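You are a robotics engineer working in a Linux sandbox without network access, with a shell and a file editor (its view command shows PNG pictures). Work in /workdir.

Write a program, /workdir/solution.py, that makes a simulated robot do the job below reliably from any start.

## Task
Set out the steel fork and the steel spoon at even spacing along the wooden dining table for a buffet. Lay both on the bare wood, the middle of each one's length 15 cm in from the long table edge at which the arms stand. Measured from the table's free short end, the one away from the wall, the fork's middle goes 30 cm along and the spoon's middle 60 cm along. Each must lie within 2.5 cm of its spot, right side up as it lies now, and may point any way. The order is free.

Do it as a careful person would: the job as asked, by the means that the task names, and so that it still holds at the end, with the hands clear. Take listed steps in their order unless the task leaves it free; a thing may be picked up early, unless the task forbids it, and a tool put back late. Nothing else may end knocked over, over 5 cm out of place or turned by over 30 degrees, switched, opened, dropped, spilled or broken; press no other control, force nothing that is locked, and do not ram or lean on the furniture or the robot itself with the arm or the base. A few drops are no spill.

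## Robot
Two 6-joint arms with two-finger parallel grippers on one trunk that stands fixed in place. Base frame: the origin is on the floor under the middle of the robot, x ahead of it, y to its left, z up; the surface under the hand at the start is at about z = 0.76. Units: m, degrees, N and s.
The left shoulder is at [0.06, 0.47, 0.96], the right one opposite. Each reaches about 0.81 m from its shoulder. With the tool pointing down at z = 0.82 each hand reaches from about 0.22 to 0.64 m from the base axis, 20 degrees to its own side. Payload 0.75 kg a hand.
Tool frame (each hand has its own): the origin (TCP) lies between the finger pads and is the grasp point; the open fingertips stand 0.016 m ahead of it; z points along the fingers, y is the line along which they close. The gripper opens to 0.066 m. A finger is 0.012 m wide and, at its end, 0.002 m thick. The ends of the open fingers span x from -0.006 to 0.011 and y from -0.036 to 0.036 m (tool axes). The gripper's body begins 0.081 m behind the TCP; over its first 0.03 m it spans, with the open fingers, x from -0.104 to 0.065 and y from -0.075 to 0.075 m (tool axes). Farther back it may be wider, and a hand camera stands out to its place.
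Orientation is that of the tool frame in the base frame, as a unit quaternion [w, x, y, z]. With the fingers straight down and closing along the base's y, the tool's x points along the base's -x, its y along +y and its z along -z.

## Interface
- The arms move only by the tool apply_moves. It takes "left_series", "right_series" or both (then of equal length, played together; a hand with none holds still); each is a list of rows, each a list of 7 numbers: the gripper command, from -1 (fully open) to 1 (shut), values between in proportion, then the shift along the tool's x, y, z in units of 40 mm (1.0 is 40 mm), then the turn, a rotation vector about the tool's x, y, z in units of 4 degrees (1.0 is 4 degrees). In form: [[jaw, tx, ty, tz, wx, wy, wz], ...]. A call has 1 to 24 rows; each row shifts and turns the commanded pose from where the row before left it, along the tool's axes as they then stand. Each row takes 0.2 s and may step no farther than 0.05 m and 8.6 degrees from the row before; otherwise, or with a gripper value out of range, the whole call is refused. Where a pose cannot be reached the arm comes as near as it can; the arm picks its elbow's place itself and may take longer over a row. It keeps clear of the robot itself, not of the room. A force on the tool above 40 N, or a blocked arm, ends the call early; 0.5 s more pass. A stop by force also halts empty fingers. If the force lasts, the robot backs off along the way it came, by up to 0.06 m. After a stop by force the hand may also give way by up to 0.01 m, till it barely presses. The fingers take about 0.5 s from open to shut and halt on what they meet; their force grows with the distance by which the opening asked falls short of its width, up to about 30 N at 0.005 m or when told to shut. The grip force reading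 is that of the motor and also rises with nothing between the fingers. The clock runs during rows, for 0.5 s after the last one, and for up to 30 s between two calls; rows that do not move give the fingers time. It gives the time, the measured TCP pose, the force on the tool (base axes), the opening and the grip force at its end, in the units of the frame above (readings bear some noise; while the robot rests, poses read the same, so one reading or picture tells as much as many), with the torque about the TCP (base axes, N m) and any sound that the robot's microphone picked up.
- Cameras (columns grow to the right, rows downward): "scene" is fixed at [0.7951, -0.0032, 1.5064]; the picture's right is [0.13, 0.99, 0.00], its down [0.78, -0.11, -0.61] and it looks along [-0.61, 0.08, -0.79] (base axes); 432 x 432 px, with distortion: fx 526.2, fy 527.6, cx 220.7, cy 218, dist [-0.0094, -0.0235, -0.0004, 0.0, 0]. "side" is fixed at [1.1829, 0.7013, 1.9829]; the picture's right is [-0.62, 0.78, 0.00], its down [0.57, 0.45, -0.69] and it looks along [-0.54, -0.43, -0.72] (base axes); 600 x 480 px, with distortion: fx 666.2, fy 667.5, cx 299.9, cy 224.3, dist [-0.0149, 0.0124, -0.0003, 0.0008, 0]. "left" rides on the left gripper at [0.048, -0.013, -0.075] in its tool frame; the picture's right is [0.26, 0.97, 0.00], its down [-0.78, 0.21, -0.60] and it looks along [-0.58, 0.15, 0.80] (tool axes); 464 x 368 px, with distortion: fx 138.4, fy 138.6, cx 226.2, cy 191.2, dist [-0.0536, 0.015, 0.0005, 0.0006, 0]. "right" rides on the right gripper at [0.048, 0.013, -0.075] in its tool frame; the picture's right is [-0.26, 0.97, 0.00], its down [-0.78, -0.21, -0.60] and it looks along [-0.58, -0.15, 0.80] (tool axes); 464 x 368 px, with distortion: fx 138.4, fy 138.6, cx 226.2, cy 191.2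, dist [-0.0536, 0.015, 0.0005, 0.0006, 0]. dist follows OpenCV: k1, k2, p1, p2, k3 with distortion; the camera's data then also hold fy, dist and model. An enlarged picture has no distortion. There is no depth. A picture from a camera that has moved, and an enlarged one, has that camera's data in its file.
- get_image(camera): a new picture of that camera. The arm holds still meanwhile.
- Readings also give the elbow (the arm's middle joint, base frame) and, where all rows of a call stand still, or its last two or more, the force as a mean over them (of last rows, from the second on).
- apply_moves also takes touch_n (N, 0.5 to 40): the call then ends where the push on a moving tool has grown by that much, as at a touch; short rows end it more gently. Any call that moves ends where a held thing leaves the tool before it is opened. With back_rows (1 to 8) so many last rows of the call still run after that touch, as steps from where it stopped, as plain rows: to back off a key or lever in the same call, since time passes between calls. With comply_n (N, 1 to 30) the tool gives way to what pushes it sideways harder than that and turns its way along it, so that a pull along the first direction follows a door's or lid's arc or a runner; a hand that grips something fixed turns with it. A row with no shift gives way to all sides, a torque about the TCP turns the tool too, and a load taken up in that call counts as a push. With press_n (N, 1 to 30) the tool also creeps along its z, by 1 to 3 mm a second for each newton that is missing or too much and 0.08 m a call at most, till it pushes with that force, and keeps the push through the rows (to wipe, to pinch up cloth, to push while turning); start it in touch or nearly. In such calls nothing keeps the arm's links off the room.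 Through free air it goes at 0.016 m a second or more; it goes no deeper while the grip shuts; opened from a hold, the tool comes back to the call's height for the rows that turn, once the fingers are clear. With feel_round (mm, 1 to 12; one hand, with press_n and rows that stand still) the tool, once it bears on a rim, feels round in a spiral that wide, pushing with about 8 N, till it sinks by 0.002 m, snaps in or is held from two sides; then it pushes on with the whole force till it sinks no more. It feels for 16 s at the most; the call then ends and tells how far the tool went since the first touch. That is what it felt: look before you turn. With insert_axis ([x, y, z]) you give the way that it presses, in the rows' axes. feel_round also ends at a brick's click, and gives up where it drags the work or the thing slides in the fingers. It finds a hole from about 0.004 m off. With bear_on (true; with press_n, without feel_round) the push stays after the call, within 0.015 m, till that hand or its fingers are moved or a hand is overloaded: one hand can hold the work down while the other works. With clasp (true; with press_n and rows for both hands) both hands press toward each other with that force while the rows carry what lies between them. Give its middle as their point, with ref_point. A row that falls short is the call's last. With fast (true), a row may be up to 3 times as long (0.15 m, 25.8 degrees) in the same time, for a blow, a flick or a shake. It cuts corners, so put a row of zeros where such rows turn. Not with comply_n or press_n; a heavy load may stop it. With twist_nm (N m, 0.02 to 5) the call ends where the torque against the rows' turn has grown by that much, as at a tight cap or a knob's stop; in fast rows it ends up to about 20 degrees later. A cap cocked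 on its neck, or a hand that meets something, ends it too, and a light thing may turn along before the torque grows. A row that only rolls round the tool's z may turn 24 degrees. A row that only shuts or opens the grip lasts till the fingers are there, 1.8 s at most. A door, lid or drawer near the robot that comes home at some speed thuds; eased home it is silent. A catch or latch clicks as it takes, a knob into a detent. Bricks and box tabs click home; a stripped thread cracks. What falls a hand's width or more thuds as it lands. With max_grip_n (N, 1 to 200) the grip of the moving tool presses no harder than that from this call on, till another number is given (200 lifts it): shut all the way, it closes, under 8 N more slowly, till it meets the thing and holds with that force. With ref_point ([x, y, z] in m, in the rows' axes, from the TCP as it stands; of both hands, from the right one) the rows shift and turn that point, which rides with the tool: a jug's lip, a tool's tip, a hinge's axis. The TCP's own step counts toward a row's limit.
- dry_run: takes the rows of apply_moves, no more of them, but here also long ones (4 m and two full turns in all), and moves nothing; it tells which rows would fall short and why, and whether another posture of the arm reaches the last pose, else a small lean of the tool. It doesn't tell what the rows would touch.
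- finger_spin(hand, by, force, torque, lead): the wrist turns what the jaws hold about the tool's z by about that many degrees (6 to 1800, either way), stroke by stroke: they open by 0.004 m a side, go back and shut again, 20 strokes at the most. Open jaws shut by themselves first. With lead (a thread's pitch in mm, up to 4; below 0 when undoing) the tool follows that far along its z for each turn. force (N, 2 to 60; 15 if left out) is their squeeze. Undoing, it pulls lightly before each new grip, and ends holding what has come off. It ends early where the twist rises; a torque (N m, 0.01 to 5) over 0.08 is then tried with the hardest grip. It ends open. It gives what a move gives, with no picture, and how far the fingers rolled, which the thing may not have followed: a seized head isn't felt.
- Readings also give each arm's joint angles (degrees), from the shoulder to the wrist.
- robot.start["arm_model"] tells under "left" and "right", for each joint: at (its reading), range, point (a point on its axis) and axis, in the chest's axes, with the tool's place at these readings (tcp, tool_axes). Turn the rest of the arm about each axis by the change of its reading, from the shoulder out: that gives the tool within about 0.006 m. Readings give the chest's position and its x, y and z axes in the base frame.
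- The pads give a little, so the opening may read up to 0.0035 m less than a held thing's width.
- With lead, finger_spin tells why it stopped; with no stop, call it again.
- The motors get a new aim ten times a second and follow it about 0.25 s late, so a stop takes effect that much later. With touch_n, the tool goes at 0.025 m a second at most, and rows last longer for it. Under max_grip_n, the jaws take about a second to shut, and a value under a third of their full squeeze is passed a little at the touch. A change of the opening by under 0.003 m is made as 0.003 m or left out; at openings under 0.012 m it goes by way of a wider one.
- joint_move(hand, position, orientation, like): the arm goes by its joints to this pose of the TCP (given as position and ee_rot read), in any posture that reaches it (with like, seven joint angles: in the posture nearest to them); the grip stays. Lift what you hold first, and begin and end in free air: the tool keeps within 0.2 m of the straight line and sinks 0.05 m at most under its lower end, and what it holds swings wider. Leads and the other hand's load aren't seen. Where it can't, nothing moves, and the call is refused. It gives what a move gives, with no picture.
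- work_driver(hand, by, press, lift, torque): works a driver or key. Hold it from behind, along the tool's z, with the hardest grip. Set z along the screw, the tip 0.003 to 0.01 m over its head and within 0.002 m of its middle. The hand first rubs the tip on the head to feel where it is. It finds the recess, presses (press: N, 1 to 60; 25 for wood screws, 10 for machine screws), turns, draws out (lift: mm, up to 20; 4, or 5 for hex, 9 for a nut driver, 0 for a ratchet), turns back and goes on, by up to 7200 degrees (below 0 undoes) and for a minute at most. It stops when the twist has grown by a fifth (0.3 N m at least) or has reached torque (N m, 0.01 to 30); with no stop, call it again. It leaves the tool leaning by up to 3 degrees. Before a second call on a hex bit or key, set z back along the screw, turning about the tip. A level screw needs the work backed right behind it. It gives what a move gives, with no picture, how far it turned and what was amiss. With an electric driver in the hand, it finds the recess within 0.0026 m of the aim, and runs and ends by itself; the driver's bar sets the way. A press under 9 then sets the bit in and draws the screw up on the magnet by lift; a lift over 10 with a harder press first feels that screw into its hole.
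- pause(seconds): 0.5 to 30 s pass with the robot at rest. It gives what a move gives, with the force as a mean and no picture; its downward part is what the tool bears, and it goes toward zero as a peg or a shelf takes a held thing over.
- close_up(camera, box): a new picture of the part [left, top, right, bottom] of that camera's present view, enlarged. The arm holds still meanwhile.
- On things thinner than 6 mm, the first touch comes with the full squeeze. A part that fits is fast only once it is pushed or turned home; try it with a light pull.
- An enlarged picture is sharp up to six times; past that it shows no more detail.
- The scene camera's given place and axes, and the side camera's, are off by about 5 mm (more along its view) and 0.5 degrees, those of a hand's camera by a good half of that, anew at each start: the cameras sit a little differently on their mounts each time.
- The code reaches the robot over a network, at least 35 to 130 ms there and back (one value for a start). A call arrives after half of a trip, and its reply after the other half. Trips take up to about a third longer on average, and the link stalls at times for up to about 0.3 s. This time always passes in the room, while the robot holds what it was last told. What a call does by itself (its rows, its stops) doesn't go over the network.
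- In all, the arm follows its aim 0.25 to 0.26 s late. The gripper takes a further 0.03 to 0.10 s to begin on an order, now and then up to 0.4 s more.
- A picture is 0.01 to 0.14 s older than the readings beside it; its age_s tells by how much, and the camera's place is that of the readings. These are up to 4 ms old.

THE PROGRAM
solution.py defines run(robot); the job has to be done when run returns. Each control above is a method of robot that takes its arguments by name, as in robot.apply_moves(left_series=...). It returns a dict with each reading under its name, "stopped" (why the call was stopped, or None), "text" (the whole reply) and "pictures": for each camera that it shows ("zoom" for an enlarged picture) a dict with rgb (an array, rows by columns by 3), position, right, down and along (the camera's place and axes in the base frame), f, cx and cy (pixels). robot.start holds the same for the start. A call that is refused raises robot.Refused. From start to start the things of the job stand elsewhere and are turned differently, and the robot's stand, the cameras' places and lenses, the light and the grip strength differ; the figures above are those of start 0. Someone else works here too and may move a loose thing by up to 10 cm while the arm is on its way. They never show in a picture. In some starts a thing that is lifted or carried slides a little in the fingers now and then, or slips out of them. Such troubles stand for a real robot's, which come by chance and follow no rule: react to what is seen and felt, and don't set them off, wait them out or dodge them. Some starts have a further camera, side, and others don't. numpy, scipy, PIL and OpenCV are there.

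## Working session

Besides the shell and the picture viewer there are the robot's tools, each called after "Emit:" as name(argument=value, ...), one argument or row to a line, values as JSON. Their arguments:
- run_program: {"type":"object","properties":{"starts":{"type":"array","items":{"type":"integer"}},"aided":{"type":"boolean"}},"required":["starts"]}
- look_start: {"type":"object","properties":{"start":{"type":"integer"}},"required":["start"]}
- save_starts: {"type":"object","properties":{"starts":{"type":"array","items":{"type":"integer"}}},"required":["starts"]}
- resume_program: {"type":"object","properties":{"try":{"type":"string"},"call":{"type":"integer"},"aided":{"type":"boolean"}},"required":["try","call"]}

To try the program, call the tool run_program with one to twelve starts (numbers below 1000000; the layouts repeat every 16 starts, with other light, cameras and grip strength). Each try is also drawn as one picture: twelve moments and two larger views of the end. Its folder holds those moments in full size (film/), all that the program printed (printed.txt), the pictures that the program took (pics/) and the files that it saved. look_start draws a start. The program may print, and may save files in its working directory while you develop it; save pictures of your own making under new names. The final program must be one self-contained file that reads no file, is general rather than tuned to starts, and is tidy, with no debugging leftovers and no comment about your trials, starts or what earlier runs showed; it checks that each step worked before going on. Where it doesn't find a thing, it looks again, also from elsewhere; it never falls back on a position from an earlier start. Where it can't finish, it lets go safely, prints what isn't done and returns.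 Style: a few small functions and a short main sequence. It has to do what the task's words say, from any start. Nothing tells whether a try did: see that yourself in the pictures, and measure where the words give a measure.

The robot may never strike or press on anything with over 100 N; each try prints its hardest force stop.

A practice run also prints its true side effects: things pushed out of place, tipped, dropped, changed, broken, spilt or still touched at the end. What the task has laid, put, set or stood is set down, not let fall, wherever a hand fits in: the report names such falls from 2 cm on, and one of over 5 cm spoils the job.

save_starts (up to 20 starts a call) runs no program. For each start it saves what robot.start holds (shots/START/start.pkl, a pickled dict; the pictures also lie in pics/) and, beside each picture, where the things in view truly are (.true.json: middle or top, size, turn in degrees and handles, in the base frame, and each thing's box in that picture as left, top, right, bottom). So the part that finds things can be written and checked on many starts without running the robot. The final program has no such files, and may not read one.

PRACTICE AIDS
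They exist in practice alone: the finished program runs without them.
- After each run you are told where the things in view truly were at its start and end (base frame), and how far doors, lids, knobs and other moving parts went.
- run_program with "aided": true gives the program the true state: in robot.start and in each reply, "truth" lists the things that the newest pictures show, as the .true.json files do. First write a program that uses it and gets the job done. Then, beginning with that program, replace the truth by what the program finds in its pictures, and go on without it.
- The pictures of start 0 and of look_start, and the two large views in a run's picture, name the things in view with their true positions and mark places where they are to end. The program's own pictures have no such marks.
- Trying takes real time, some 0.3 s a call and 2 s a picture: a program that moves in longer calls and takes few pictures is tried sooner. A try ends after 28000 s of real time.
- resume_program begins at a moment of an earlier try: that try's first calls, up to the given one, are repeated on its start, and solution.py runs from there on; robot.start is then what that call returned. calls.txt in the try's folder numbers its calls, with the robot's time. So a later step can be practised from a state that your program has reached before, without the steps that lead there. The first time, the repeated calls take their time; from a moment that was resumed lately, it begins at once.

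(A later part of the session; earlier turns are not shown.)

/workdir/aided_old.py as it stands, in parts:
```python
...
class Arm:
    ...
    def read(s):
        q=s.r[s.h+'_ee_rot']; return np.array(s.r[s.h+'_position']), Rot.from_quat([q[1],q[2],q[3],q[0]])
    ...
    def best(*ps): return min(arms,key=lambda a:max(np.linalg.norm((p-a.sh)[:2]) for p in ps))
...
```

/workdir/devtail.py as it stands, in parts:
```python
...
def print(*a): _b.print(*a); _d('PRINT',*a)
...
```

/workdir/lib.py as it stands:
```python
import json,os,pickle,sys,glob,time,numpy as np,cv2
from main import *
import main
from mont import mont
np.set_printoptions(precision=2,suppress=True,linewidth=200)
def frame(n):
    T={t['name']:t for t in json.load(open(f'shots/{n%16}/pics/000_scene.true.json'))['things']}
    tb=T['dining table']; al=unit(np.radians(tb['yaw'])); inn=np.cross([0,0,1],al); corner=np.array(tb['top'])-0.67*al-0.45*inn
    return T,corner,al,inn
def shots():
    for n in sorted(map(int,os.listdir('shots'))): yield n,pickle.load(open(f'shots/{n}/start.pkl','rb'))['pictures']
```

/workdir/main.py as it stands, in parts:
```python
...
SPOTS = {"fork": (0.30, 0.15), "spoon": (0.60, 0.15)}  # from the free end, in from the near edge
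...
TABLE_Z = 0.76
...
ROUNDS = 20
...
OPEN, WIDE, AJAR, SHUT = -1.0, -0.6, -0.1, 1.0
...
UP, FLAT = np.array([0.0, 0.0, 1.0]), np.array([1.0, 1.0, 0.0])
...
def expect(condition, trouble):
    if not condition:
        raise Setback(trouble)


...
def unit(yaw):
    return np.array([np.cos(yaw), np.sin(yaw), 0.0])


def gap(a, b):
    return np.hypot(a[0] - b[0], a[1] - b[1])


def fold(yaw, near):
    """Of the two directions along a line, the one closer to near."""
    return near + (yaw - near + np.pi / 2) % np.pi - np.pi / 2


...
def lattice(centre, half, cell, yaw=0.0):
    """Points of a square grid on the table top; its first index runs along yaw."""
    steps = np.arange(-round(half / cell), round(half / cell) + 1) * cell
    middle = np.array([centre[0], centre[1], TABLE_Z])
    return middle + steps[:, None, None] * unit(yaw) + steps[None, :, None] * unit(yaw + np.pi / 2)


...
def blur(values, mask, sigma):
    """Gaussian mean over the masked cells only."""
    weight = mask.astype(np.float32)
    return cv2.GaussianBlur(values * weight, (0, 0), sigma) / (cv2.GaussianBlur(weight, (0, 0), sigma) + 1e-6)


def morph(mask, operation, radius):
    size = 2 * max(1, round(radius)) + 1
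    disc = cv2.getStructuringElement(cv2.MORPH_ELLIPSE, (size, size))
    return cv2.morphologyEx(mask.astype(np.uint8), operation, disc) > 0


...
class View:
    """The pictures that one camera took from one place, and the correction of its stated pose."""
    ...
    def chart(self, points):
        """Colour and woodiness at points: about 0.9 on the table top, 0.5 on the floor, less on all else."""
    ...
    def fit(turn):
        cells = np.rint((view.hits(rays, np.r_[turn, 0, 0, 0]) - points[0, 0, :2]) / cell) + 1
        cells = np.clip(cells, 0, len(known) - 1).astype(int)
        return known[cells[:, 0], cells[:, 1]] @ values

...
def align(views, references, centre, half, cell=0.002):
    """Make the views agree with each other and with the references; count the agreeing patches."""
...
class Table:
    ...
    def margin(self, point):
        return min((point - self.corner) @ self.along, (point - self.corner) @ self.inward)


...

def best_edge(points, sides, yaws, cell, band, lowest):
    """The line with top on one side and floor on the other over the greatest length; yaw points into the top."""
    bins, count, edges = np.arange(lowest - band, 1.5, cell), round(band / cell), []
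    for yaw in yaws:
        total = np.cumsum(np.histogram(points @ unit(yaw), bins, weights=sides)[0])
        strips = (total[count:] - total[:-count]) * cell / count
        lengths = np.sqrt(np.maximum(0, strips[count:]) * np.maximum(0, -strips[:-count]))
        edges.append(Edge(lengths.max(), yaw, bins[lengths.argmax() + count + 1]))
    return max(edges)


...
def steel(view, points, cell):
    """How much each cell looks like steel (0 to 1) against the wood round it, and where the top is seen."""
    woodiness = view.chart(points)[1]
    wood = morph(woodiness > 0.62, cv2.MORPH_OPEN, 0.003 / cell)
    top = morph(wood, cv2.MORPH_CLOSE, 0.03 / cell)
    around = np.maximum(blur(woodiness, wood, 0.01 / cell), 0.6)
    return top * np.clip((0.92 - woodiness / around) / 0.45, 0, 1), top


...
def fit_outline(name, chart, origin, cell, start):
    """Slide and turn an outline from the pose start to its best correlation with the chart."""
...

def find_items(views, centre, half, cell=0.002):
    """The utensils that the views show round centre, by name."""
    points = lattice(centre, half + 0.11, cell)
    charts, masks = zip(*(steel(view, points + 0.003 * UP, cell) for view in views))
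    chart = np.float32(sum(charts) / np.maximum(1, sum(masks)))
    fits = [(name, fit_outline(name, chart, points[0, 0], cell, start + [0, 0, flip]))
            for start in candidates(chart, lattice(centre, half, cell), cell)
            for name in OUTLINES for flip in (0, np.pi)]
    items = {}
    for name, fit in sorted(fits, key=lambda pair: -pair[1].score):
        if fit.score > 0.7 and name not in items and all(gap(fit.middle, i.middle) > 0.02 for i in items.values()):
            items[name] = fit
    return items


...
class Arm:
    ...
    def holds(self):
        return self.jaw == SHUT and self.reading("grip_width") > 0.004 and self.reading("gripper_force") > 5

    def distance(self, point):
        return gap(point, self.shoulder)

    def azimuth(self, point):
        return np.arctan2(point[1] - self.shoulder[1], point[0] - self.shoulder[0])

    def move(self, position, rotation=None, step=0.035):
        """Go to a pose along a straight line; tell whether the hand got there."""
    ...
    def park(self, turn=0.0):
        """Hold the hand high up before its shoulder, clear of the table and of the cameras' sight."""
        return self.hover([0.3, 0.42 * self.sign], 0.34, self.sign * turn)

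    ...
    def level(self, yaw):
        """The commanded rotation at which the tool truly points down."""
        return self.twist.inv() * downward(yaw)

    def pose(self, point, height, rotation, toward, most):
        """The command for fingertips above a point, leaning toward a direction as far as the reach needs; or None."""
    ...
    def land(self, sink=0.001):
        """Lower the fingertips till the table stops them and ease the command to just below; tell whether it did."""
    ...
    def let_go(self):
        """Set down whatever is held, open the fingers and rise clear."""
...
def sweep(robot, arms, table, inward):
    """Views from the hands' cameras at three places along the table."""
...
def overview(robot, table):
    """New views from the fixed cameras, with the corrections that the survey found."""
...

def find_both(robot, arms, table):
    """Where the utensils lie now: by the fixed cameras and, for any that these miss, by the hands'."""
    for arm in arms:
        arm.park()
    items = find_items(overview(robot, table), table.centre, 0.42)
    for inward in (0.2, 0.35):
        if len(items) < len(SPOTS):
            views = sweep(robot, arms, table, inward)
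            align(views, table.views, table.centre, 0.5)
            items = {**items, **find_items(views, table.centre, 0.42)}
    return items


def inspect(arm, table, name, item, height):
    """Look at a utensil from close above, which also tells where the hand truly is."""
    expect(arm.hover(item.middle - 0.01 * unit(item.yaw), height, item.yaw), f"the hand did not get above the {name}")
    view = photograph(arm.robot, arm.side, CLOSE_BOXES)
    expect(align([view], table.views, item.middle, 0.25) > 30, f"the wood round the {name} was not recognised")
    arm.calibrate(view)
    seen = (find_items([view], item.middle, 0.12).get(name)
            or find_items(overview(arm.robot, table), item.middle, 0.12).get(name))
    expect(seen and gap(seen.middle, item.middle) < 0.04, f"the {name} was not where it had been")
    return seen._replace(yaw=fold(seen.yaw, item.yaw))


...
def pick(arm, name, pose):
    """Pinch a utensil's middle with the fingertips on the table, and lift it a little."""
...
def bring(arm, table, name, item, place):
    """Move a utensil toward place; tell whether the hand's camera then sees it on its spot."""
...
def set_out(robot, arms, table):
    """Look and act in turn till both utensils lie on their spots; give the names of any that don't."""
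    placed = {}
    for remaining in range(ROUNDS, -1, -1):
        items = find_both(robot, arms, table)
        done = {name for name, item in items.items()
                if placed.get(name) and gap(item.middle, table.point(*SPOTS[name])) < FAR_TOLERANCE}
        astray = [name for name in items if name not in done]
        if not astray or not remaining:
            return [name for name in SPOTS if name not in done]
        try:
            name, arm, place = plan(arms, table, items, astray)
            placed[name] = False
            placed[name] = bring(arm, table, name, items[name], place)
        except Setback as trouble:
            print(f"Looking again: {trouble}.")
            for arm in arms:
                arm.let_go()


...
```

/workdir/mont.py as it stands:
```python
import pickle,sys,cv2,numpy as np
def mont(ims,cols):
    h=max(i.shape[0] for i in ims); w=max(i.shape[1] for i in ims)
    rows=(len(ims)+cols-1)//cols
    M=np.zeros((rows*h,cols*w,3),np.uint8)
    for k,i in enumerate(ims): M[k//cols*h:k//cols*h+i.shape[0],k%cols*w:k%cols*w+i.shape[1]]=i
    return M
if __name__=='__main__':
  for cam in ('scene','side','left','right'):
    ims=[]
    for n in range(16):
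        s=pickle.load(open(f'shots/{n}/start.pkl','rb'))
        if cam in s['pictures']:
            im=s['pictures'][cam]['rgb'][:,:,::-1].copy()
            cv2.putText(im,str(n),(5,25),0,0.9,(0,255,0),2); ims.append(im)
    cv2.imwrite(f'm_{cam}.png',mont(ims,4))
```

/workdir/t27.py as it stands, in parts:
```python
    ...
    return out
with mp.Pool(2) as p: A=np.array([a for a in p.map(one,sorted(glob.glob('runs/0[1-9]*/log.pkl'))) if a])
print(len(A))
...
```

Emit:
run_program(
  starts=[85,14,5,20,6005],
)

```text
start 85: the program ran to its end; ended at 308 s after 405 calls; force stops 0; side effects: none; picture: runs/022_start85/film.png
truly, at the start (base frame, m): fork middle [0.597, 0.806, 0.762], turned -45.0 degrees; dining table top [0.919, 0.636, 0.76], turned -45.0 degrees; spoon middle [0.549, 0.604, 0.764], turned 45.0 degrees
truly, at the end (base frame, m): fork middle [0.503, 0.72, 0.762], turned -42.0 degrees; dining table top [0.919, 0.636, 0.76], turned -45.0 degrees; spoon middle [0.668, 0.467, 0.764], turned 44.0 degrees; radiator valve knob middle [0.556, -0.606, 0.88], turned to 0.0 degrees (shut 0.0, open 240.0)
truly, parts that move: radiator valve knob turns from 0 (shut) to 240 (open) degrees: 0 at the start, 0 to 0 on the way, 0 at the end
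Looking again: the fork slipped as it was carried.
Looking again: the fork was not where it had been.
Looking again: the fork was not where it had been.
Looking again: the fork was not where it had been.
Looking again: the fork was not where it had been.
Looking again: the fork was not where it had been.
Looking again: the fork was not where it had been.
Looking again: the fork was not where it had been.
Looking again: the fork was not where it had been.
Looking again: the fork was not where it had been.
Looking again: the fork was not where it had been.
Looking again: the fork was not where it had been.
Looking again: the fork was not where it had been.
Looking again: the fork was not where it had been.
Looking again: the fork was not where it had been.
Looking again: the fork was not where it had been.
Looking again: the fork was not where it had been.
Looking again: the fork was not where it had been.
Not done: not seen on its spot: fork.

start 14: the program ran to its end; ended at 221 s after 204 calls; force stops 0; side effects: none; picture: runs/022_start14/film.png
truly, at the start (base frame, m): fork middle [0.483, 0.143, 0.762], turned -90.0 degrees; dining table top [0.7, -0.25, 0.76], turned -90.0 degrees; spoon middle [0.396, -0.006, 0.764], turned 0.0 degrees; coaster middle [0.72, -0.25, 0.763], turned -90.0 degrees; place mat middle [0.43, -0.53, 0.764], turned -90.0 degrees
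truly, at the end (base frame, m): fork middle [0.407, 0.118, 0.762], turned -90.0 degrees; dining table top [0.7, -0.25, 0.76], turned -90.0 degrees; spoon middle [0.403, -0.176, 0.764], turned -1.0 degrees; place mat middle [0.43, -0.53, 0.764], turned -90.0 degrees
Looking again: the fork slipped as it was lifted.
Looking again: the fork slipped as it was carried.
The fork and the spoon lie on their spots.

start 5: the program ran to its end; ended at 126 s after 115 calls; force stops 0; side effects: none; picture: runs/022_start5/film.png
truly, at the start (base frame, m): fork middle [0.597, 0.806, 0.762], turned -45.0 degrees; dining table top [0.919, 0.636, 0.76], turned -45.0 degrees; spoon middle [0.549, 0.604, 0.764], turned 45.0 degrees
truly, at the end (base frame, m): fork middle [0.443, 0.688, 0.762], turned -41.0 degrees; dining table top [0.919, 0.636, 0.76], turned -45.0 degrees; spoon middle [0.658, 0.475, 0.764], turned 45.0 degrees; radiator valve knob middle [0.556, -0.606, 0.88], turned to 0.0 degrees (shut 0.0, open 240.0)
truly, parts that move: radiator valve knob turns from 0 (shut) to 240 (open) degrees: 0 at the start, 0 to 0 on the way, 0 at the end
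The fork and the spoon lie on their spots.

start 20: the program ran to its end; ended at 96 s after 100 calls; force stops 0; side effects: none; picture: runs/022_start20/film.png
truly, at the start (base frame, m): fork middle [0.469, 0.179, 0.762], turned -90.0 degrees; dining table top [0.65, -0.25, 0.76], turned -90.0 degrees; spoon middle [0.421, -0.07, 0.764], turned 0.0 degrees
truly, at the end (base frame, m): fork middle [0.348, 0.118, 0.762], turned -90.0 degrees; dining table top [0.65, -0.25, 0.76], turned -90.0 degrees; spoon middle [0.35, -0.177, 0.764], turned -1.0 degrees; place mat middle [0.38, -0.53, 0.764], turned -90.0 degrees
The fork and the spoon lie on their spots.

start 6005: the program ran to its end; ended at 146 s after 148 calls; force stops 0; side effects: none; picture: runs/022_start6005/film.png
truly, at the start (base frame, m): fork middle [0.597, 0.806, 0.762], turned -45.0 degrees; dining table top [0.919, 0.636, 0.76], turned -45.0 degrees; spoon middle [0.549, 0.604, 0.764], turned 45.0 degrees
truly, at the end (base frame, m): fork middle [0.448, 0.685, 0.762], turned -42.0 degrees; spoon middle [0.661, 0.472, 0.764], turned 49.0 degrees; radiator valve knob middle [0.556, -0.606, 0.88], turned to 0.0 degrees (shut 0.0, open 240.0)
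truly, parts that move: radiator valve knob turns from 0 (shut) to 240 (open) degrees: 0 at the start, 0 to 0 on the way, 0 at the end
Looking again: the spoon slipped as it was carried.
The fork and the spoon lie on their spots.
```

```bash
cd /workdir && grep -E "find_items|plan|PRINT|survey" runs/022_start85/dbg.txt | sed 's/np.float64//g' | cut -c1-150 | head -40; cat > t28.py <<'EOF'
from lib import *
f=sys.argv[1]; c=np.array([float(sys.argv[2]),float(sys.argv[3])]); idx=[int(x) for x in sys.argv[4:]]
L=pickle.load(open(f'runs/{f}/log.pkl','rb'))['log']; print([(i,l['camera'][:2],len(l['enlarged'])) for i,l in enumerate(L)][:30])
ims=[];ims2=[]
for i in idx:
    l=L[i]; v=View(l['camera'],l['plain'],l['enlarged']); v.error=l['error']; pts=lattice(c,0.3,0.002)
    ims.append(np.uint8(np.clip(v.chart(pts)[0][::-1,::-1,::-1],0,255))); s,top=steel(v,pts+0.003*UP,0.002)
    ims2.append(np.uint8(np.dstack([s*255,s*255,np.maximum(s*255,80*~top)])[::-1,::-1]))
cv2.imwrite('v.png',mont(ims+ims2,len(idx)))
EOF
python t28.py 022_start85 0.55 0.65 3 4 6 -2 -1
```

```text
survey 17.3s (array([0.45 , 0.676, 0.76 ]), array([0.663, 0.465, 0.76 ]))
find_items 1.4s {'fork': ((0.89), array([0.595, 0.796]), 315), 'spoon': ((0.84), array([0.548, 0.597]), 45)}
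plan 0.0s ('spoon', 'left', array([0.663, 0.465, 0.76 ]))
find_items 1.2s {'spoon': ((0.92), array([0.548, 0.598]), 45)}
find_items 1.1s {'spoon': ((0.93), array([0.55 , 0.598]), 45)}
find_items 1.2s {'spoon': ((0.93), array([0.668, 0.462]), 44)}
find_items 2.2s {'fork': ((0.89), array([0.595, 0.796]), 315), 'spoon': ((0.83), array([0.668, 0.461]), 44)}
plan 0.0s ('fork', 'left', array([0.45 , 0.676, 0.76 ]))
find_items 1.3s {'fork': ((0.89), array([0.595, 0.797]), 315)}
find_items 1.0s {'fork': ((0.79), array([0.596, 0.796]), 315)}
find_items 2.0s {'spoon': ((0.84), array([0.668, 0.461]), 44), 'fork': ((0.77), array([0.53 , 0.729]), 315)}
plan 0.0s ('fork', 'left', array([0.45 , 0.676, 0.76 ]))
find_items 1.3s {'fork': ((0.87), array([0.529, 0.73 ]), 316)}
find_items 1.3s {'fork': ((0.88), array([0.53, 0.73]), 316)}
PRINT Looking again: the fork slipped as it was carried.
find_items 1.4s {'spoon': ((0.83), array([0.668, 0.461]), 44), 'fork': ((0.71), array([0.265, 0.665]), 135)}
plan 0.0s ('fork', 'left', array([0.45 , 0.676, 0.76 ]))
find_items 1.5s {}
find_items 1.1s {}
PRINT Looking again: the fork was not where it had been.
find_items 1.4s {'spoon': ((0.83), array([0.668, 0.461]), 44), 'fork': ((0.71), array([0.263, 0.667]), 135)}
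plan 0.0s ('fork', 'left', array([0.45 , 0.676, 0.76 ]))
find_items 1.4s {}
find_items 1.1s {}
PRINT Looking again: the fork was not where it had been.
find_items 1.5s {'spoon': ((0.83), array([0.668, 0.461]), 44), 'fork': ((0.71), array([0.263, 0.667]), 135)}
plan 0.0s ('fork', 'left', array([0.45 , 0.676, 0.76 ]))
find_items 1.4s {}
find_items 1.3s {}
PRINT Looking again: the fork was not where it had been.
find_items 1.4s {'spoon': ((0.84), array([0.668, 0.461]), 44), 'fork': ((0.71), array([0.263, 0.667]), 135)}
plan 0.0s ('fork', 'left', array([0.45 , 0.676, 0.76 ]))
find_items 1.2s {}
find_items 1.1s {}
PRINT Looking again: the fork was not where it had been.
find_items 1.5s {'spoon': ((0.83), array([0.668, 0.461]), 44), 'fork': ((0.71), array([0.263, 0.667]), 135)}
plan 0.0s ('fork', 'left', array([0.45 , 0.676, 0.76 ]))
find_items 1.4s {}
find_items 1.1s {}
PRINT Looking again: the fork was not where it had been.
[(0, 'sc', 4), (1, 'le', 0), (2, 'ri', 0), (3, 'le', 2), (4, 'le', 2), (5, 'le', 2), (6, 'sc', 4), (7, 'le', 1), (8, 'le', 1), (9, 'le', 1), (10, 'sc', 4), (11, 'le', 1), (12, 'le', 1), (13, 'sc', 4), (14, 'le', 1), (15, 'le', 1), (16, 'sc', 4), (17, 'le', 1), (18, 'sc', 4), (19, 'sc', 4), (20, 'le', 1), (21, 'sc', 4), (22, 'sc', 4), (23, 'le', 1), (24, 'sc', 4), (25, 'sc', 4), (26, 'le', 1), (27, 'sc', 4), (28, 'sc', 4), (29, 'le', 1)]
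```

View /workdir/v.png

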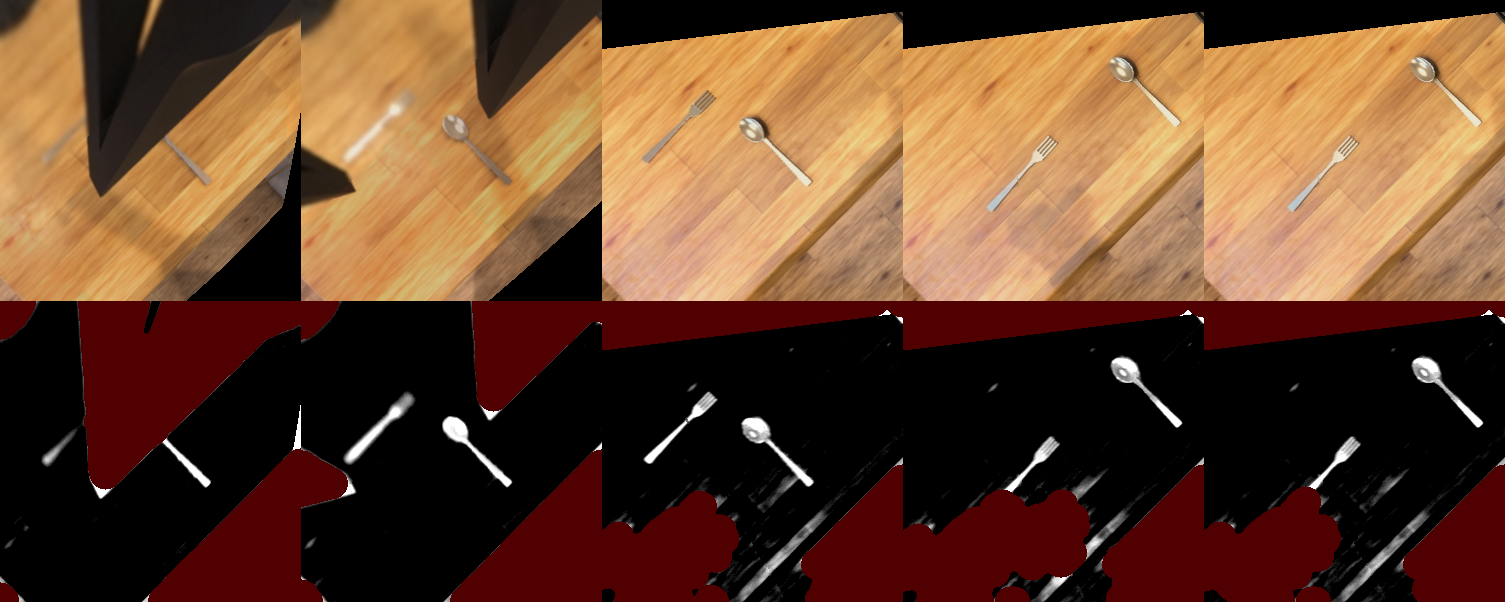

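```bash
cd /workdir && cat > t29.py <<'EOF'
from lib import *
import multiprocessing as mp, re
cv2.setNumThreads(1)
def steel_new(view, points, cell):
    woodiness = view.chart(points)[1]
    usual = cv2.medianBlur(np.uint8(np.clip(woodiness*200,0,255)), 2*round(0.04/cell)+1)/np.float32(200)
    wood = morph(woodiness > np.clip(0.72*usual,0.4,0.62), cv2.MORPH_OPEN, 0.003 / cell)
    top = morph(wood, cv2.MORPH_CLOSE, 0.03 / cell)
    around = np.maximum(blur(woodiness, wood, 0.01 / cell), 0.4)
    return top * np.clip((0.92 - woodiness / around) / 0.45, 0, 1), top
def steel_mid(view, points, cell):
    woodiness = view.chart(points)[1]
    wood = morph(woodiness > 0.52, cv2.MORPH_OPEN, 0.003 / cell)
    top = morph(wood, cv2.MORPH_CLOSE, 0.03 / cell)
    around = np.maximum(blur(woodiness, wood, 0.01 / cell), 0.5)
    return top * np.clip((0.92 - woodiness / around) / 0.45, 0, 1), top
FN=dict(old=main.steel,new=steel_new,mid=steel_mid)
def allfits(fn,views,centre,half,cell=0.002):
    points = lattice(centre, half + 0.11, cell)
    charts, masks = zip(*(fn(view, points + 0.003 * UP, cell) for view in views))
    chart = np.float32(sum(charts) / np.maximum(1, sum(masks)))
    return [(name, fit_outline(name, chart, points[0, 0], cell, start + [0, 0, flip]))
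            for start in candidates(chart, lattice(centre, half, cell), cell) for name in OUTLINES for flip in (0, np.pi)]
def one(f):
    n=int(f.split('start')[1].split('/')[0]); L=pickle.load(open(f,'rb')); k=2 if 'side' in L['start'] else 1; L=L['log']
    if open(f.replace('log.pkl','dbg.txt')).read().count('best_edge')!=4: return []
    T,corner,al,inn=frame(n); V=[]
    for l in L[:2*k+8]: v=View(l['camera'],l['plain'],l['enlarged']); v.error=l['error']; V.append(v)
    out=[]
    sets=[(v.camera,[v],corner+0.42*al+0.22*inn,0.42) for v in V[:k]]+[('sweep',V[k+2:k+5],corner+0.42*al+0.22*inn,0.42)]
    for tag,vs,c,h in sets:
        for key,fn in FN.items():
            fits=allfits(fn,vs,c,h); r=[]
            for nm in ('fork','spoon'):
                near=[(f_.score,m) for m,f_ in fits if gap(f_.middle,T[nm]['centre'])<0.02]
                a=max([s for s,m in near if m==nm],default=0); b=max([s for s,m in near if m!=nm],default=0); r+=[a,a-b]
            false=[f_.score for m,f_ in fits if min(gap(f_.middle,T[nm]['centre']) for nm in ('fork','spoon'))>0.05 and min((f_.middle-corner)@al,(f_.middle-corner)@inn)>0.025]
            out.append((tag,key,n,r+[max(false,default=0)]))
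    return out
fs={int(f.split('start')[1].split('/')[0]):f for f in sorted(glob.glob('runs/0[1-9]*/log.pkl'),reverse=True)}
with mp.Pool(2) as p: R=sum(p.map(one,list(fs.values()),1),[])
pickle.dump(R,open('t29.pkl','wb'))
for tag in ('scene','side','sweep'):
    for key in FN:
        S=[r for r in R if r[:2]==(tag,key)]; A=np.array([r[3] for r in S])
        print(tag,key,len(A),'fork',np.percentile(A[:,0],[0,10,50]),'m',A[A[:,0]>0.7,1].min().round(2),'spoon',np.percentile(A[:,2],[0,10,50]),'m',A[A[:,2]>0.7,3].min().round(2),'false',np.percentile(A[:,4],[50,90,100]),[r[2] for r in S if min(r[3][0],r[3][2])<0.72])
EOF
time python t29.py
```

```text
scene old 56 fork [0.58 0.89 0.9 ] m 0.06 spoon [0.57 0.82 0.89] m 0.12 false [0.51 0.54 0.55] [12, 307, 260]
scene new 56 fork [0.71 0.89 0.9 ] m 0.07 spoon [0.79 0.85 0.89] m 0.12 false [0.5  0.54 0.55] [260]
scene mid 56 fork [0.64 0.88 0.9 ] m 0.07 spoon [0.78 0.84 0.89] m 0.11 false [0.51 0.54 0.55] [260]
side old 46 fork [0.62 0.88 0.89] m 0.03 spoon [0.   0.78 0.87] m 0.12 false [0.51 0.54 0.55] [309, 319, 310, 300, 69]
side new 46 fork [0.85 0.88 0.89] m 0.08 spoon [0.39 0.81 0.87] m 0.04 false [0.51 0.54 0.58] [319, 310]
side mid 46 fork [0.81 0.87 0.89] m 0.07 spoon [0.   0.81 0.87] m 0.07 false [0.5  0.54 0.55] [309, 310]
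sweep old 56 fork [0.8  0.84 0.88] m -0.01 spoon [0.83 0.85 0.91] m 0.12 false [0.5  0.52 0.57] []
sweep new 56 fork [0.77 0.81 0.87] m 0.0 spoon [0.81 0.88 0.91] m 0.1 false [0.46 0.52 0.62] []
sweep mid 56 fork [0.77 0.82 0.88] m 0.0 spoon [0.83 0.86 0.9 ] m 0.11 false [0.5  0.53 0.62] []
real	5m45.368s
user	11m2.495s
sys	0m9.720s
```

```bash
cd /workdir && cp main.py main_v2.py && python - <<'EOF'
s=open('main.py').read()
def rep(a,b):
    global s
    assert s.count(a)==1,a
    s=s.replace(a,b)
rep('''    wood = morph(woodiness > 0.62, cv2.MORPH_OPEN, 0.003 / cell)
    top = morph(wood, cv2.MORPH_CLOSE, 0.03 / cell)
    around = np.maximum(blur(woodiness, wood, 0.01 / cell), 0.6)
''','''    usual = cv2.medianBlur(np.uint8(200 * np.clip(woodiness, 0, 1)), 2 * round(0.04 / cell) + 1) / 200  # low in glare
    wood = morph(woodiness > np.clip(0.72 * usual, 0.4, 0.62), cv2.MORPH_OPEN, 0.003 / cell)
    top = morph(wood, cv2.MORPH_CLOSE, 0.03 / cell)
    around = np.maximum(blur(woodiness, wood, 0.01 / cell), 0.4)
''')
rep('''def find_items(views, centre, half, cell=0.002):
    """The utensils that the views show round centre, by name."""
''','''def find_items(views, table, centre, half, cell=0.002):
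    """The utensils that the views show on the table round centre, by name."""
''')
rep('''        if fit.score > 0.7 and name not in items and all(gap(fit.middle, i.middle) > 0.02 for i in items.values()):
            items[name] = fit
''','''        taken = name in items or any(gap(fit.middle, item.middle) < 0.02 for item in items.values())
        if fit.score > 0.7 and table.margin(fit.middle) > 0.025 and not taken:
            items[name] = fit
''')
rep('''def find_both(robot, arms, table):
    """Where the utensils lie now: by the fixed cameras and, for any that these miss, by the hands'."""
    for arm in arms:
        arm.park()
    items = find_items(overview(robot, table), table.centre, 0.42)
    for inward in (0.2, 0.35):
        if len(items) < len(SPOTS):
            views = sweep(robot, arms, table, inward)
            align(views, table.views, table.centre, 0.5)
            items = {**items, **find_items(views, table.centre, 0.42)}
    return items
''','''def find_both(robot, arms, table, doubtful):
    """Where the utensils lie now: by the fixed cameras and, if these miss one or are in doubt, by the hands'."""
    for arm in arms:
        arm.park()
    far, near = find_items(overview(robot, table), table, table.centre, 0.42), {}
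    for inward in (0.2, 0.35):
        if len(near if doubtful else {**far, **near}) < len(SPOTS):
            views = sweep(robot, arms, table, inward)
            align(views, table.views, table.centre, 0.5)
            near.update(find_items(views, table, table.centre, 0.42))
    return {**far, **near}
''')
rep('''    seen = (find_items([view], item.middle, 0.12).get(name)
            or find_items(overview(arm.robot, table), item.middle, 0.12).get(name))
''','''    seen = (find_items([view], table, item.middle, 0.12).get(name)
            or find_items(overview(arm.robot, table), table, item.middle, 0.12).get(name))
''')
rep('''    placed = {}
    for remaining in range(ROUNDS, -1, -1):
        items = find_both(robot, arms, table)
''','''    placed, setbacks = {}, 0
    for remaining in range(ROUNDS, -1, -1):
        items = find_both(robot, arms, table, doubtful=setbacks > 1)
''')
rep('''            placed[name] = bring(arm, table, name, items[name], place)
        except Setback as trouble:
            print(f"Looking again: {trouble}.")
''','''            placed[name] = bring(arm, table, name, items[name], place)
            setbacks = 0
        except Setback as trouble:
            print(f"Looking again: {trouble}.")
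            setbacks += 1
''')
open('main.py','w').write(s)
EOF
cat > t30.py <<'EOF'
src=open('t29.py').read().split('def one')[0]; exec(src)
import main_v2
FN=dict(old=main_v2.steel,new=main.steel)
def one(f):
    n=int(f.split('start')[1].split('/')[0]); L=pickle.load(open(f,'rb'))['log']; T,corner,al,inn=frame(n); out=[]
    C=[l for l in L if len(l['enlarged'])==1]
    if n==61 and '011' in f: return []
    for l in C[:2]+C[-3:]:
        v=View(l['camera'],l['plain'],l['enlarged']); v.error=l['error']
        p=l['plain']; c=np.array(p['position']); best={}
        for key,fn in FN.items():
            fits=allfits(fn,[v],c,0.12); fits=[x for x in fits if gap(x[1].middle,c)<0.09] or fits
            nm,b=max(fits,key=lambda x:x[1].score)
            o=max([x.score for m,x in fits if m!=nm and gap(x.middle,b.middle)<0.03],default=0); best[key]=(nm,b,o)
        out.append((n,best['old'][0],best['new'][0],best['old'][1].score,best['new'][1].score,best['old'][1].score-best['old'][2],best['new'][1].score-best['new'][2],1000*gap(best['old'][1].middle,best['new'][1].middle)))
    return out
fs={int(f.split('start')[1].split('/')[0]):f for f in sorted(glob.glob('runs/0[1-9]*/log.pkl'))}
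fs.pop(85)
with mp.Pool(2) as p: R=sum(p.map(one,list(fs.values()),1),[])
print([r for r in R if r[1]!=r[2] or r[4]<0.78 or r[7]>3])
for nm in ('fork','spoon'): print(nm,'\n',np.percentile(np.array([r[3:] for r in R if r[1]==nm]),[0,5,50,100],axis=0).T)
EOF
time python t30.py
```

```text
[(57, 'fork', 'fork', np.float64(0.38378993541258555), np.float64(0.38378993541258555), np.float64(0.041299553461496274), np.float64(0.046584100799636596), np.float64(0.0)), (61, 'spoon', 'spoon', np.float64(0.8316407271981396), np.float64(0.7793941931846481), np.float64(0.1839238902024165), np.float64(0.16369634212889395), np.float64(0.09987543946104364))]
fork 
 [[0.38 0.87 0.89 0.92]
 [0.38 0.87 0.89 0.92]
 [0.04 0.09 0.11 0.13]
 [0.05 0.09 0.11 0.13]
 [0.   0.   0.01 0.79]]
spoon 
 [[0.83 0.84 0.92 0.94]
 [0.78 0.85 0.92 0.94]
 [0.16 0.17 0.19 0.21]
 [0.16 0.17 0.18 0.21]
 [0.   0.01 0.08 0.65]]
real	4m17.110s
user	8m24.557s
sys	0m2.099s
```

```bash
cd /workdir && cat main.py devtail.py > solution.py && cat >> solution.py <<'EOF'
def PRE(robot):
    robot.start['pictures'].pop('side')
EOF
```

```text
(no output)
```

Emit:
run_program(
  starts=[85,12,260,307],
)

```text
start 85: the program ran to its end; ended at 112 s after 121 calls; force stops 0; side effects: none; picture: runs/023_start85/film.png
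truly, at the start (base frame, m): fork middle [0.597, 0.806, 0.762], turned -45.0 degrees; dining table top [0.919, 0.636, 0.76], turned -45.0 degrees; spoon middle [0.549, 0.604, 0.764], turned 45.0 degrees
truly, at the end (base frame, m): fork middle [0.449, 0.685, 0.762], turned -42.0 degrees; dining table top [0.919, 0.636, 0.76], turned -45.0 degrees; spoon middle [0.666, 0.469, 0.764], turned 44.0 degrees; radiator valve knob middle [0.556, -0.606, 0.88], turned to 0.0 degrees (shut 0.0, open 240.0)
truly, parts that move: radiator valve knob turns from 0 (shut) to 240 (open) degrees: 0 at the start, 0 to 0 on the way, 0 at the end
The fork and the spoon lie on their spots.

start 12: the program ran to its end; ended at 87 s after 99 calls; force stops 0; side effects: none; picture: runs/023_start12/film.png
truly, at the start (base frame, m): fork middle [0.414, 0.251, 0.762], turned -90.0 degrees; dining table top [0.7, -0.2, 0.76], turned -90.0 degrees; spoon middle [0.328, -0.005, 0.764], turned 0.0 degrees; coaster middle [0.72, -0.2, 0.763], turned -90.0 degrees; place mat middle [0.43, -0.48, 0.764], turned -90.0 degrees
truly, at the end (base frame, m): fork middle [0.404, 0.175, 0.762], turned -90.0 degrees; dining table top [0.7, -0.2, 0.76], turned -90.0 degrees; spoon middle [0.399, -0.129, 0.764], turned 1.0 degrees; place mat middle [0.43, -0.48, 0.764], turned -90.0 degrees
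The fork and the spoon lie on their spots.

start 260: the program ran to its end; ended at 94 s after 100 calls; force stops 0; side effects: none; picture: runs/023_start260/film.png
truly, at the start (base frame, m): fork middle [0.469, 0.179, 0.762], turned -90.0 degrees; dining table top [0.65, -0.25, 0.76], turned -90.0 degrees; spoon middle [0.421, -0.07, 0.764], turned 0.0 degrees; coaster middle [0.67, -0.25, 0.763], turned -90.0 degrees
truly, at the end (base frame, m): fork middle [0.354, 0.121, 0.762], turned -91.0 degrees; dining table top [0.65, -0.25, 0.76], turned -90.0 degrees; spoon middle [0.351, -0.173, 0.764], turned -2.0 degrees; place mat middle [0.38, -0.53, 0.764], turned -90.0 degrees
The fork and the spoon lie on their spots.

start 307: the program ran to its end; ended at 116 s after 128 calls; force stops 0; side effects: none; picture: runs/023_start307/film.png
truly, at the start (base frame, m): fork middle [0.504, 0.168, 0.762], turned -90.0 degrees; dining table top [0.65, -0.25, 0.76], turned -90.0 degrees; spoon middle [0.443, -0.056, 0.764], turned 0.0 degrees
truly, at the end (base frame, m): fork middle [0.349, 0.116, 0.762], turned -85.0 degrees; dining table top [0.65, -0.25, 0.76], turned -90.0 degrees; spoon middle [0.35, -0.178, 0.764], turned -1.0 degrees; place mat middle [0.38, -0.53, 0.764], turned -90.0 degrees
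Looking again: the fork slipped as it was carried.
The fork and the spoon lie on their spots.
```

```bash
cd /workdir && cat > scatter.py <<'EOF'

def _look(robot,arms,table,name,side=None):
    it=find_both(robot,arms,table,False)[name]
    arm=min(arms,key=lambda a:a.distance(it.middle)) if side is None else arms[side]
    it=it._replace(yaw=fold(it.yaw,arm.azimuth(it.middle)))
    it=inspect(arm,table,name,it,0.16); return arm,inspect(arm,table,name,it,0.065)
def _lean(arm,R,yaw,deg): return Rot.from_rotvec(np.radians(deg)*np.cross(unit(yaw),UP))*R
def _carry(robot,arms,table,name,xy,dyaw=0,lean=0,side=None):
    for _ in range(3):
        arm,it=_look(robot,arms,table,name,side)
        try:
            pick(arm,name,arm.pose(it.middle,0.02,_lean(arm,arm.level(it.yaw),it.yaw,lean),it.yaw,30))
            tw=arm.twist; R=tw.inv()*Rot.from_rotvec(np.radians(dyaw)*UP)*tw*arm.rotation
            p=np.r_[xy,TABLE_Z]; pose=arm.pose(p,0.03,R,arm.azimuth(p),15); expect(pose,'scatter reach')
            arm.move(*pose,step=0.02); expect(arm.holds(),'scatter slip'); arm.let_go(); return
        except Setback as e: print('scatter:',e); arm.let_go()
def _shove(robot,arms,table,name,dist):
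    arm,it=_look(robot,arms,table,name); yaw=fold(it.yaw+np.pi/2,arm.azimuth(it.middle))
    p,R=arm.pose(it.middle+(dist-0.008)*unit(yaw),0.03,arm.level(yaw),yaw,55); d=(dist+0.03)*unit(yaw)
    arm.jaw=WIDE; arm.move(p-d,R); arm.land(0.008); arm.move(arm.position+d,step=0.008); arm.move(arm.position-0.01*unit(yaw)); arm.let_go()
_so=set_out
def set_out(robot,arms,table):
    it=find_both(robot,arms,table,False); key=(round(it['fork'].middle[0],2),round(it['fork'].middle[1],2))
    def at(x,y): return gap(it['fork'].middle,(x,y))<0.012
    A=(robot,arms,table)
    if at(0.485,0.207):   # layout 0: swap the two
        keep=dict(SPOTS); SPOTS.update(fork=keep['spoon'],spoon=keep['fork']); print('swap left',_so(*A)); SPOTS.update(keep)
    elif at(0.514,0.186): _shove(*A,'fork',0.10)   # layout 1
    elif at(0.478,0.099): _carry(*A,'spoon',(0.56,-0.07),lean=29)  # layout 2
    elif at(0.492,0.051): _shove(*A,'fork',0.08)   # layout 9
    elif at(0.443,0.162): _carry(*A,'spoon',(0.375,0.0),dyaw=60); _carry(*A,'fork',(0.425,0.05),dyaw=-25)  # layout 8: close together
    elif at(0.418,0.215): _carry(*A,'spoon',(0.40,-0.03),dyaw=110); _carry(*A,'fork',(0.27,0.15),dyaw=10)  # layout 10: turned; near the edge
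    elif at(0.597,0.806): _shove(*A,'fork',0.06); _carry(*A,'spoon',(0.47,0.64),dyaw=-30)  # layout 5
    it=find_both(robot,arms,table,False); print('SCATTERED',{n:(i.middle[:2].round(3).tolist(),round(np.degrees(i.yaw))) for n,i in it.items()})
    return _so(*A)
EOF
cat main.py devtail.py scatter.py > solution.py; python -c "import solution"
```

```text
(no output)
```

Emit:
run_program(
  starts=[304,305,306,57,312,314,309],
)

```text
start 304: the program ran to its end; ended at 387 s after 520 calls; force stops 0; side effects: none; picture: runs/024_start304/film.png
truly, at the start (base frame, m): fork middle [0.485, 0.207, 0.762], turned -90.0 degrees; dining table top [0.7, -0.2, 0.76], turned -90.0 degrees; spoon middle [0.361, -0.038, 0.764], turned 0.0 degrees; place mat middle [0.43, -0.48, 0.764], turned -90.0 degrees
truly, at the end (base frame, m): fork middle [0.405, 0.168, 0.762], turned -89.0 degrees; dining table top [0.7, -0.2, 0.76], turned -90.0 degrees; spoon middle [0.406, -0.134, 0.764], turned -1.0 degrees; place mat middle [0.43, -0.48, 0.764], turned -90.0 degrees
swap left ['fork', 'spoon']
SCATTERED {'fork': ([0.526, 0.11], 270), 'spoon': ([0.374, 0.064], 0)}
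The fork and the spoon lie on their spots.

start 305: the program ran to its end; ended at 155 s after 202 calls; force stops 0; side effects: none; picture: runs/024_start305/film.png
truly, at the start (base frame, m): fork middle [0.514, 0.186, 0.762], turned -90.0 degrees; dining table top [0.7, -0.2, 0.76], turned -90.0 degrees; spoon middle [0.371, -0.028, 0.764], turned 0.0 degrees
truly, at the end (base frame, m): fork middle [0.401, 0.167, 0.762], turned -86.0 degrees; dining table top [0.7, -0.2, 0.76], turned -90.0 degrees; spoon middle [0.403, -0.128, 0.764], turned 1.0 degrees; place mat middle [0.43, -0.48, 0.764], turned -90.0 degrees
SCATTERED {'fork': ([0.617, 0.191], 275), 'spoon': ([0.37, -0.032], 0)}
Looking again: the spoon slipped as it was carried.
The fork and the spoon lie on their spots.

start 306: the program ran to its end; ended at 139 s after 175 calls; force stops 0; side effects: none; picture: runs/024_start306/film.png
truly, at the start (base frame, m): fork middle [0.478, 0.099, 0.762], turned -90.0 degrees; dining table top [0.65, -0.25, 0.76], turned -90.0 degrees; spoon middle [0.467, -0.041, 0.764], turned 0.0 degrees; coaster middle [0.67, -0.25, 0.763], turned -90.0 degrees; place mat middle [0.38, -0.53, 0.764], turned -90.0 degrees
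truly, at the end (base frame, m): fork middle [0.355, 0.119, 0.762], turned -91.0 degrees; dining table top [0.65, -0.25, 0.76], turned -90.0 degrees; spoon middle [0.354, -0.184, 0.764], turned 1.0 degrees; place mat middle [0.38, -0.53, 0.764], turned -90.0 degrees
SCATTERED {'spoon': ([0.56, -0.074], 1), 'fork': ([0.479, 0.101], 270)}
The fork and the spoon lie on their spots.

start 57: the program ran to its end; ended at 314 s after 358 calls; force stops 0; side effects: none; picture: runs/024_start57/film.png
truly, at the start (base frame, m): fork middle [0.492, 0.051, 0.762], turned -90.0 degrees; dining table top [0.7, -0.2, 0.76], turned -90.0 degrees; spoon middle [0.34, 0.013, 0.764], turned 0.0 degrees
truly, at the end (base frame, m): fork middle [0.403, 0.169, 0.762], turned -81.0 degrees; dining table top [0.7, -0.2, 0.76], turned -90.0 degrees; spoon middle [0.398, -0.124, 0.764], turned 0.0 degrees; place mat middle [0.43, -0.48, 0.764], turned -90.0 degrees
SCATTERED {'fork': ([0.57, 0.053], 274), 'spoon': ([0.337, 0.014], 360)}
Looking again: the fork is out of reach.
Looking again: the fork is out of reach.
Looking again: the fork is out of reach.
Looking again: the fork is out of reach.
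Looking again: the fork is out of reach.
The fork and the spoon lie on their spots.

start 312: the program ran to its end; ended at 308 s after 369 calls; force stops 0; side effects: none; picture: runs/024_start312/film.png
truly, at the start (base frame, m): fork middle [0.443, 0.162, 0.762], turned -90.0 degrees; dining table top [0.65, -0.25, 0.76], turned -90.0 degrees; spoon middle [0.311, -0.102, 0.764], turned 0.0 degrees; coaster middle [0.67, -0.25, 0.763], turned -90.0 degrees; place mat middle [0.38, -0.53, 0.764], turned -90.0 degrees
truly, at the end (base frame, m): fork middle [0.354, 0.122, 0.762], turned -144.0 degrees; dining table top [0.65, -0.25, 0.76], turned -90.0 degrees; spoon middle [0.352, -0.178, 0.764], turned 72.0 degrees; place mat middle [0.38, -0.53, 0.764], turned -90.0 degrees
scatter: scatter slip
scatter: the fork slipped as it was lifted
SCATTERED {'fork': ([0.427, 0.048], 217)}
Looking again: the spoon slipped as it was carried.
The fork and the spoon lie on their spots.

start 314: the program ran to its end; ended at 164 s after 216 calls; force stops 0; side effects: none; picture: runs/024_start314/film.png
truly, at the start (base frame, m): fork middle [0.418, 0.215, 0.762], turned -90.0 degrees; dining table top [0.65, -0.25, 0.76], turned -90.0 degrees; spoon middle [0.305, -0.049, 0.764], turned 0.0 degrees; coaster middle [0.67, -0.25, 0.763], turned -90.0 degrees
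truly, at the end (base frame, m): fork middle [0.352, 0.12, 0.762], turned -80.0 degrees; dining table top [0.65, -0.25, 0.76], turned -90.0 degrees; spoon middle [0.355, -0.176, 0.764], turned 109.0 degrees; place mat middle [0.38, -0.53, 0.764], turned -90.0 degrees
SCATTERED {'fork': ([0.274, 0.151], 280), 'spoon': ([0.401, -0.033], 111)}
The fork and the spoon lie on their spots.

start 309: the program ran to its end; ended at 333 s after 408 calls; force stops 1, the hardest at 40 N; side effects: none; picture: runs/024_start309/film.png
truly, at the start (base frame, m): fork middle [0.597, 0.806, 0.762], turned -45.0 degrees; dining table top [0.919, 0.636, 0.76], turned -45.0 degrees; spoon middle [0.549, 0.604, 0.764], turned 45.0 degrees
truly, at the end (base frame, m): fork middle [0.45, 0.692, 0.762], turned -36.0 degrees; dining table top [0.919, 0.636, 0.76], turned -45.0 degrees; spoon middle [0.658, 0.477, 0.764], turned 18.0 degrees; radiator valve knob middle [0.556, -0.606, 0.88], turned to 0.0 degrees (shut 0.0, open 240.0)
truly, parts that move: radiator valve knob turns from 0 (shut) to 240 (open) degrees: 0 at the start, 0 to 0 on the way, 0 at the end
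SCATTERED {'fork': ([0.597, 0.803], 315), 'spoon': ([0.464, 0.641], 15)}
Looking again: the spoon slipped as it was lifted.
Looking again: the spoon slipped as it was carried.
Looking again: the fork slipped as it was carried.
Looking again: the fork slipped as it was carried.
The fork and the spoon lie on their spots.
```

```bash
cd /workdir && grep -E "^plan|PRINT" runs/024_start304/dbg.txt | cut -c1-90 | head -24; grep -B3 -A2 "force on the" runs/024_start309/dbg.txt | cut -c1-150; grep -n -E "^plan|PRINT" runs/024_start309/dbg.txt | cut -c1-90; grep -n "force on the" runs/024_start309/dbg.txt | cut -c1-20;  grep -E "^plan|PRINT" runs/024_start312/dbg.txt | cut -c1-90
```

```text
plan 0.0s ('spoon', 'left', array([0.381, 0.067, 0.76 ]))
plan 0.0s ('fork', 'left', array([0.521, 0.108, 0.76 ]))
plan 0.0s ('fork', 'left', array([0.521, 0.108, 0.76 ]))
plan 0.0s ('fork', 'left', array([0.521, 0.108, 0.76 ]))
plan 0.0s ('fork', 'left', array([0.521, 0.108, 0.76 ]))
plan 0.0s ('fork', 'left', array([0.521, 0.108, 0.76 ]))
plan 0.0s ('fork', 'left', array([0.521, 0.108, 0.76 ]))
plan 0.0s ('fork', 'left', array([0.521, 0.108, 0.76 ]))
plan 0.0s ('fork', 'left', array([0.521, 0.108, 0.76 ]))
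plan 0.0s ('fork', 'left', array([0.521, 0.108, 0.76 ]))
plan 0.0s ('fork', 'left', array([0.521, 0.108, 0.76 ]))
plan 0.0s ('fork', 'left', array([0.521, 0.108, 0.76 ]))
plan 0.0s ('fork', 'left', array([0.521, 0.108, 0.76 ]))
plan 0.0s ('fork', 'left', array([0.521, 0.108, 0.76 ]))
plan 0.0s ('fork', 'left', array([0.521, 0.108, 0.76 ]))
plan 0.0s ('fork', 'left', array([0.521, 0.108, 0.76 ]))
plan 0.0s ('fork', 'left', array([0.521, 0.108, 0.76 ]))
plan 0.0s ('fork', 'left', array([0.521, 0.108, 0.76 ]))
plan 0.0s ('fork', 'left', array([0.521, 0.108, 0.76 ]))
plan 0.0s ('fork', 'left', array([0.521, 0.108, 0.76 ]))
PRINT swap left ['fork', 'spoon']
PRINT SCATTERED {'fork': ([0.526, 0.11], 270), 'spoon': ([0.374, 0.064], 0)}
plan 0.0s ('spoon', 'right', array([ 0.401, -0.133,  0.76 ]))
plan 0.0s ('fork', 'left', array([0.4  , 0.167, 0.76 ]))
    left t 41.2 [0.565 0.774 0.78 ] err [ 2. -1.  6.] lean 27 F [-0.6, -0.8, 9.7] w 0.0532 0.4 
    left t 42.0 [0.565 0.774 0.78 ] err [ 2. -1.  9.] lean 28 F [-7.9, -4.5, 14.0] w 0.0532 0.9 
    left t 42.7 [0.565 0.774 0.78 ] err [ 2. -1.  8.] lean 28 F [-9.7, -6.5, 14.0] w 0.0532 1.0 
    left t 43.9 [0.572 0.777 0.78 ] err [0. 0. 0.] lean 27 F [9.0, 3.7, 2.2] w 0.0529 0.1 FAIL stopped in row 3 (left hand): the force on the tool pas
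    left t 44.6 [0.568 0.774 0.78 ] err [3. 4. 0.] lean 28 F [19.8, 10.5, -1.9] w 0.0529 0.0 
    left t 45.4 [0.567 0.773 0.78 ] err [2. 3. 0.] lean 28 F [20.1, 10.1, -1.5] w 0.0529 0.1 
73:PRINT SCATTERED {'fork': ([0.597, 0.803], 315), 'spoon': ([0.464, 0.641], 15)}
77:plan 0.0s ('spoon', 'left', array([0.658, 0.473, 0.76 ]))
95:PRINT Looking again: the spoon slipped as it was lifted.
102:plan 0.0s ('spoon', 'left', array([0.658, 0.473, 0.76 ]))
120:PRINT Looking again: the spoon slipped as it was carried.
134:plan 0.0s ('spoon', 'left', array([0.658, 0.473, 0.76 ]))
169:plan 0.0s ('fork', 'left', array([0.446, 0.685, 0.76 ]))
191:plan 0.0s ('fork', 'left', array([0.446, 0.685, 0.76 ]))
210:PRINT Looking again: the fork slipped as it was carried.
217:plan 0.0s ('fork', 'left', array([0.446, 0.685, 0.76 ]))
236:PRINT Looking again: the fork slipped as it was carried.
250:plan 0.0s ('fork', 'left', array([0.446, 0.685, 0.76 ]))
284:PRINT The fork and the spoon lie on their spots.
33:    left t 43.9 [
PRINT scatter: scatter slip
PRINT scatter: the fork slipped as it was lifted
PRINT SCATTERED {'fork': ([0.427, 0.048], 217)}
plan 0.0s ('fork', 'left', array([0.35 , 0.119, 0.76 ]))
plan 0.0s ('spoon', 'right', array([ 0.35 , -0.181,  0.76 ]))
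PRINT Looking again: the spoon slipped as it was carried.
plan 0.0s ('spoon', 'right', array([ 0.35 , -0.181,  0.76 ]))
PRINT The fork and the spoon lie on their spots.
```

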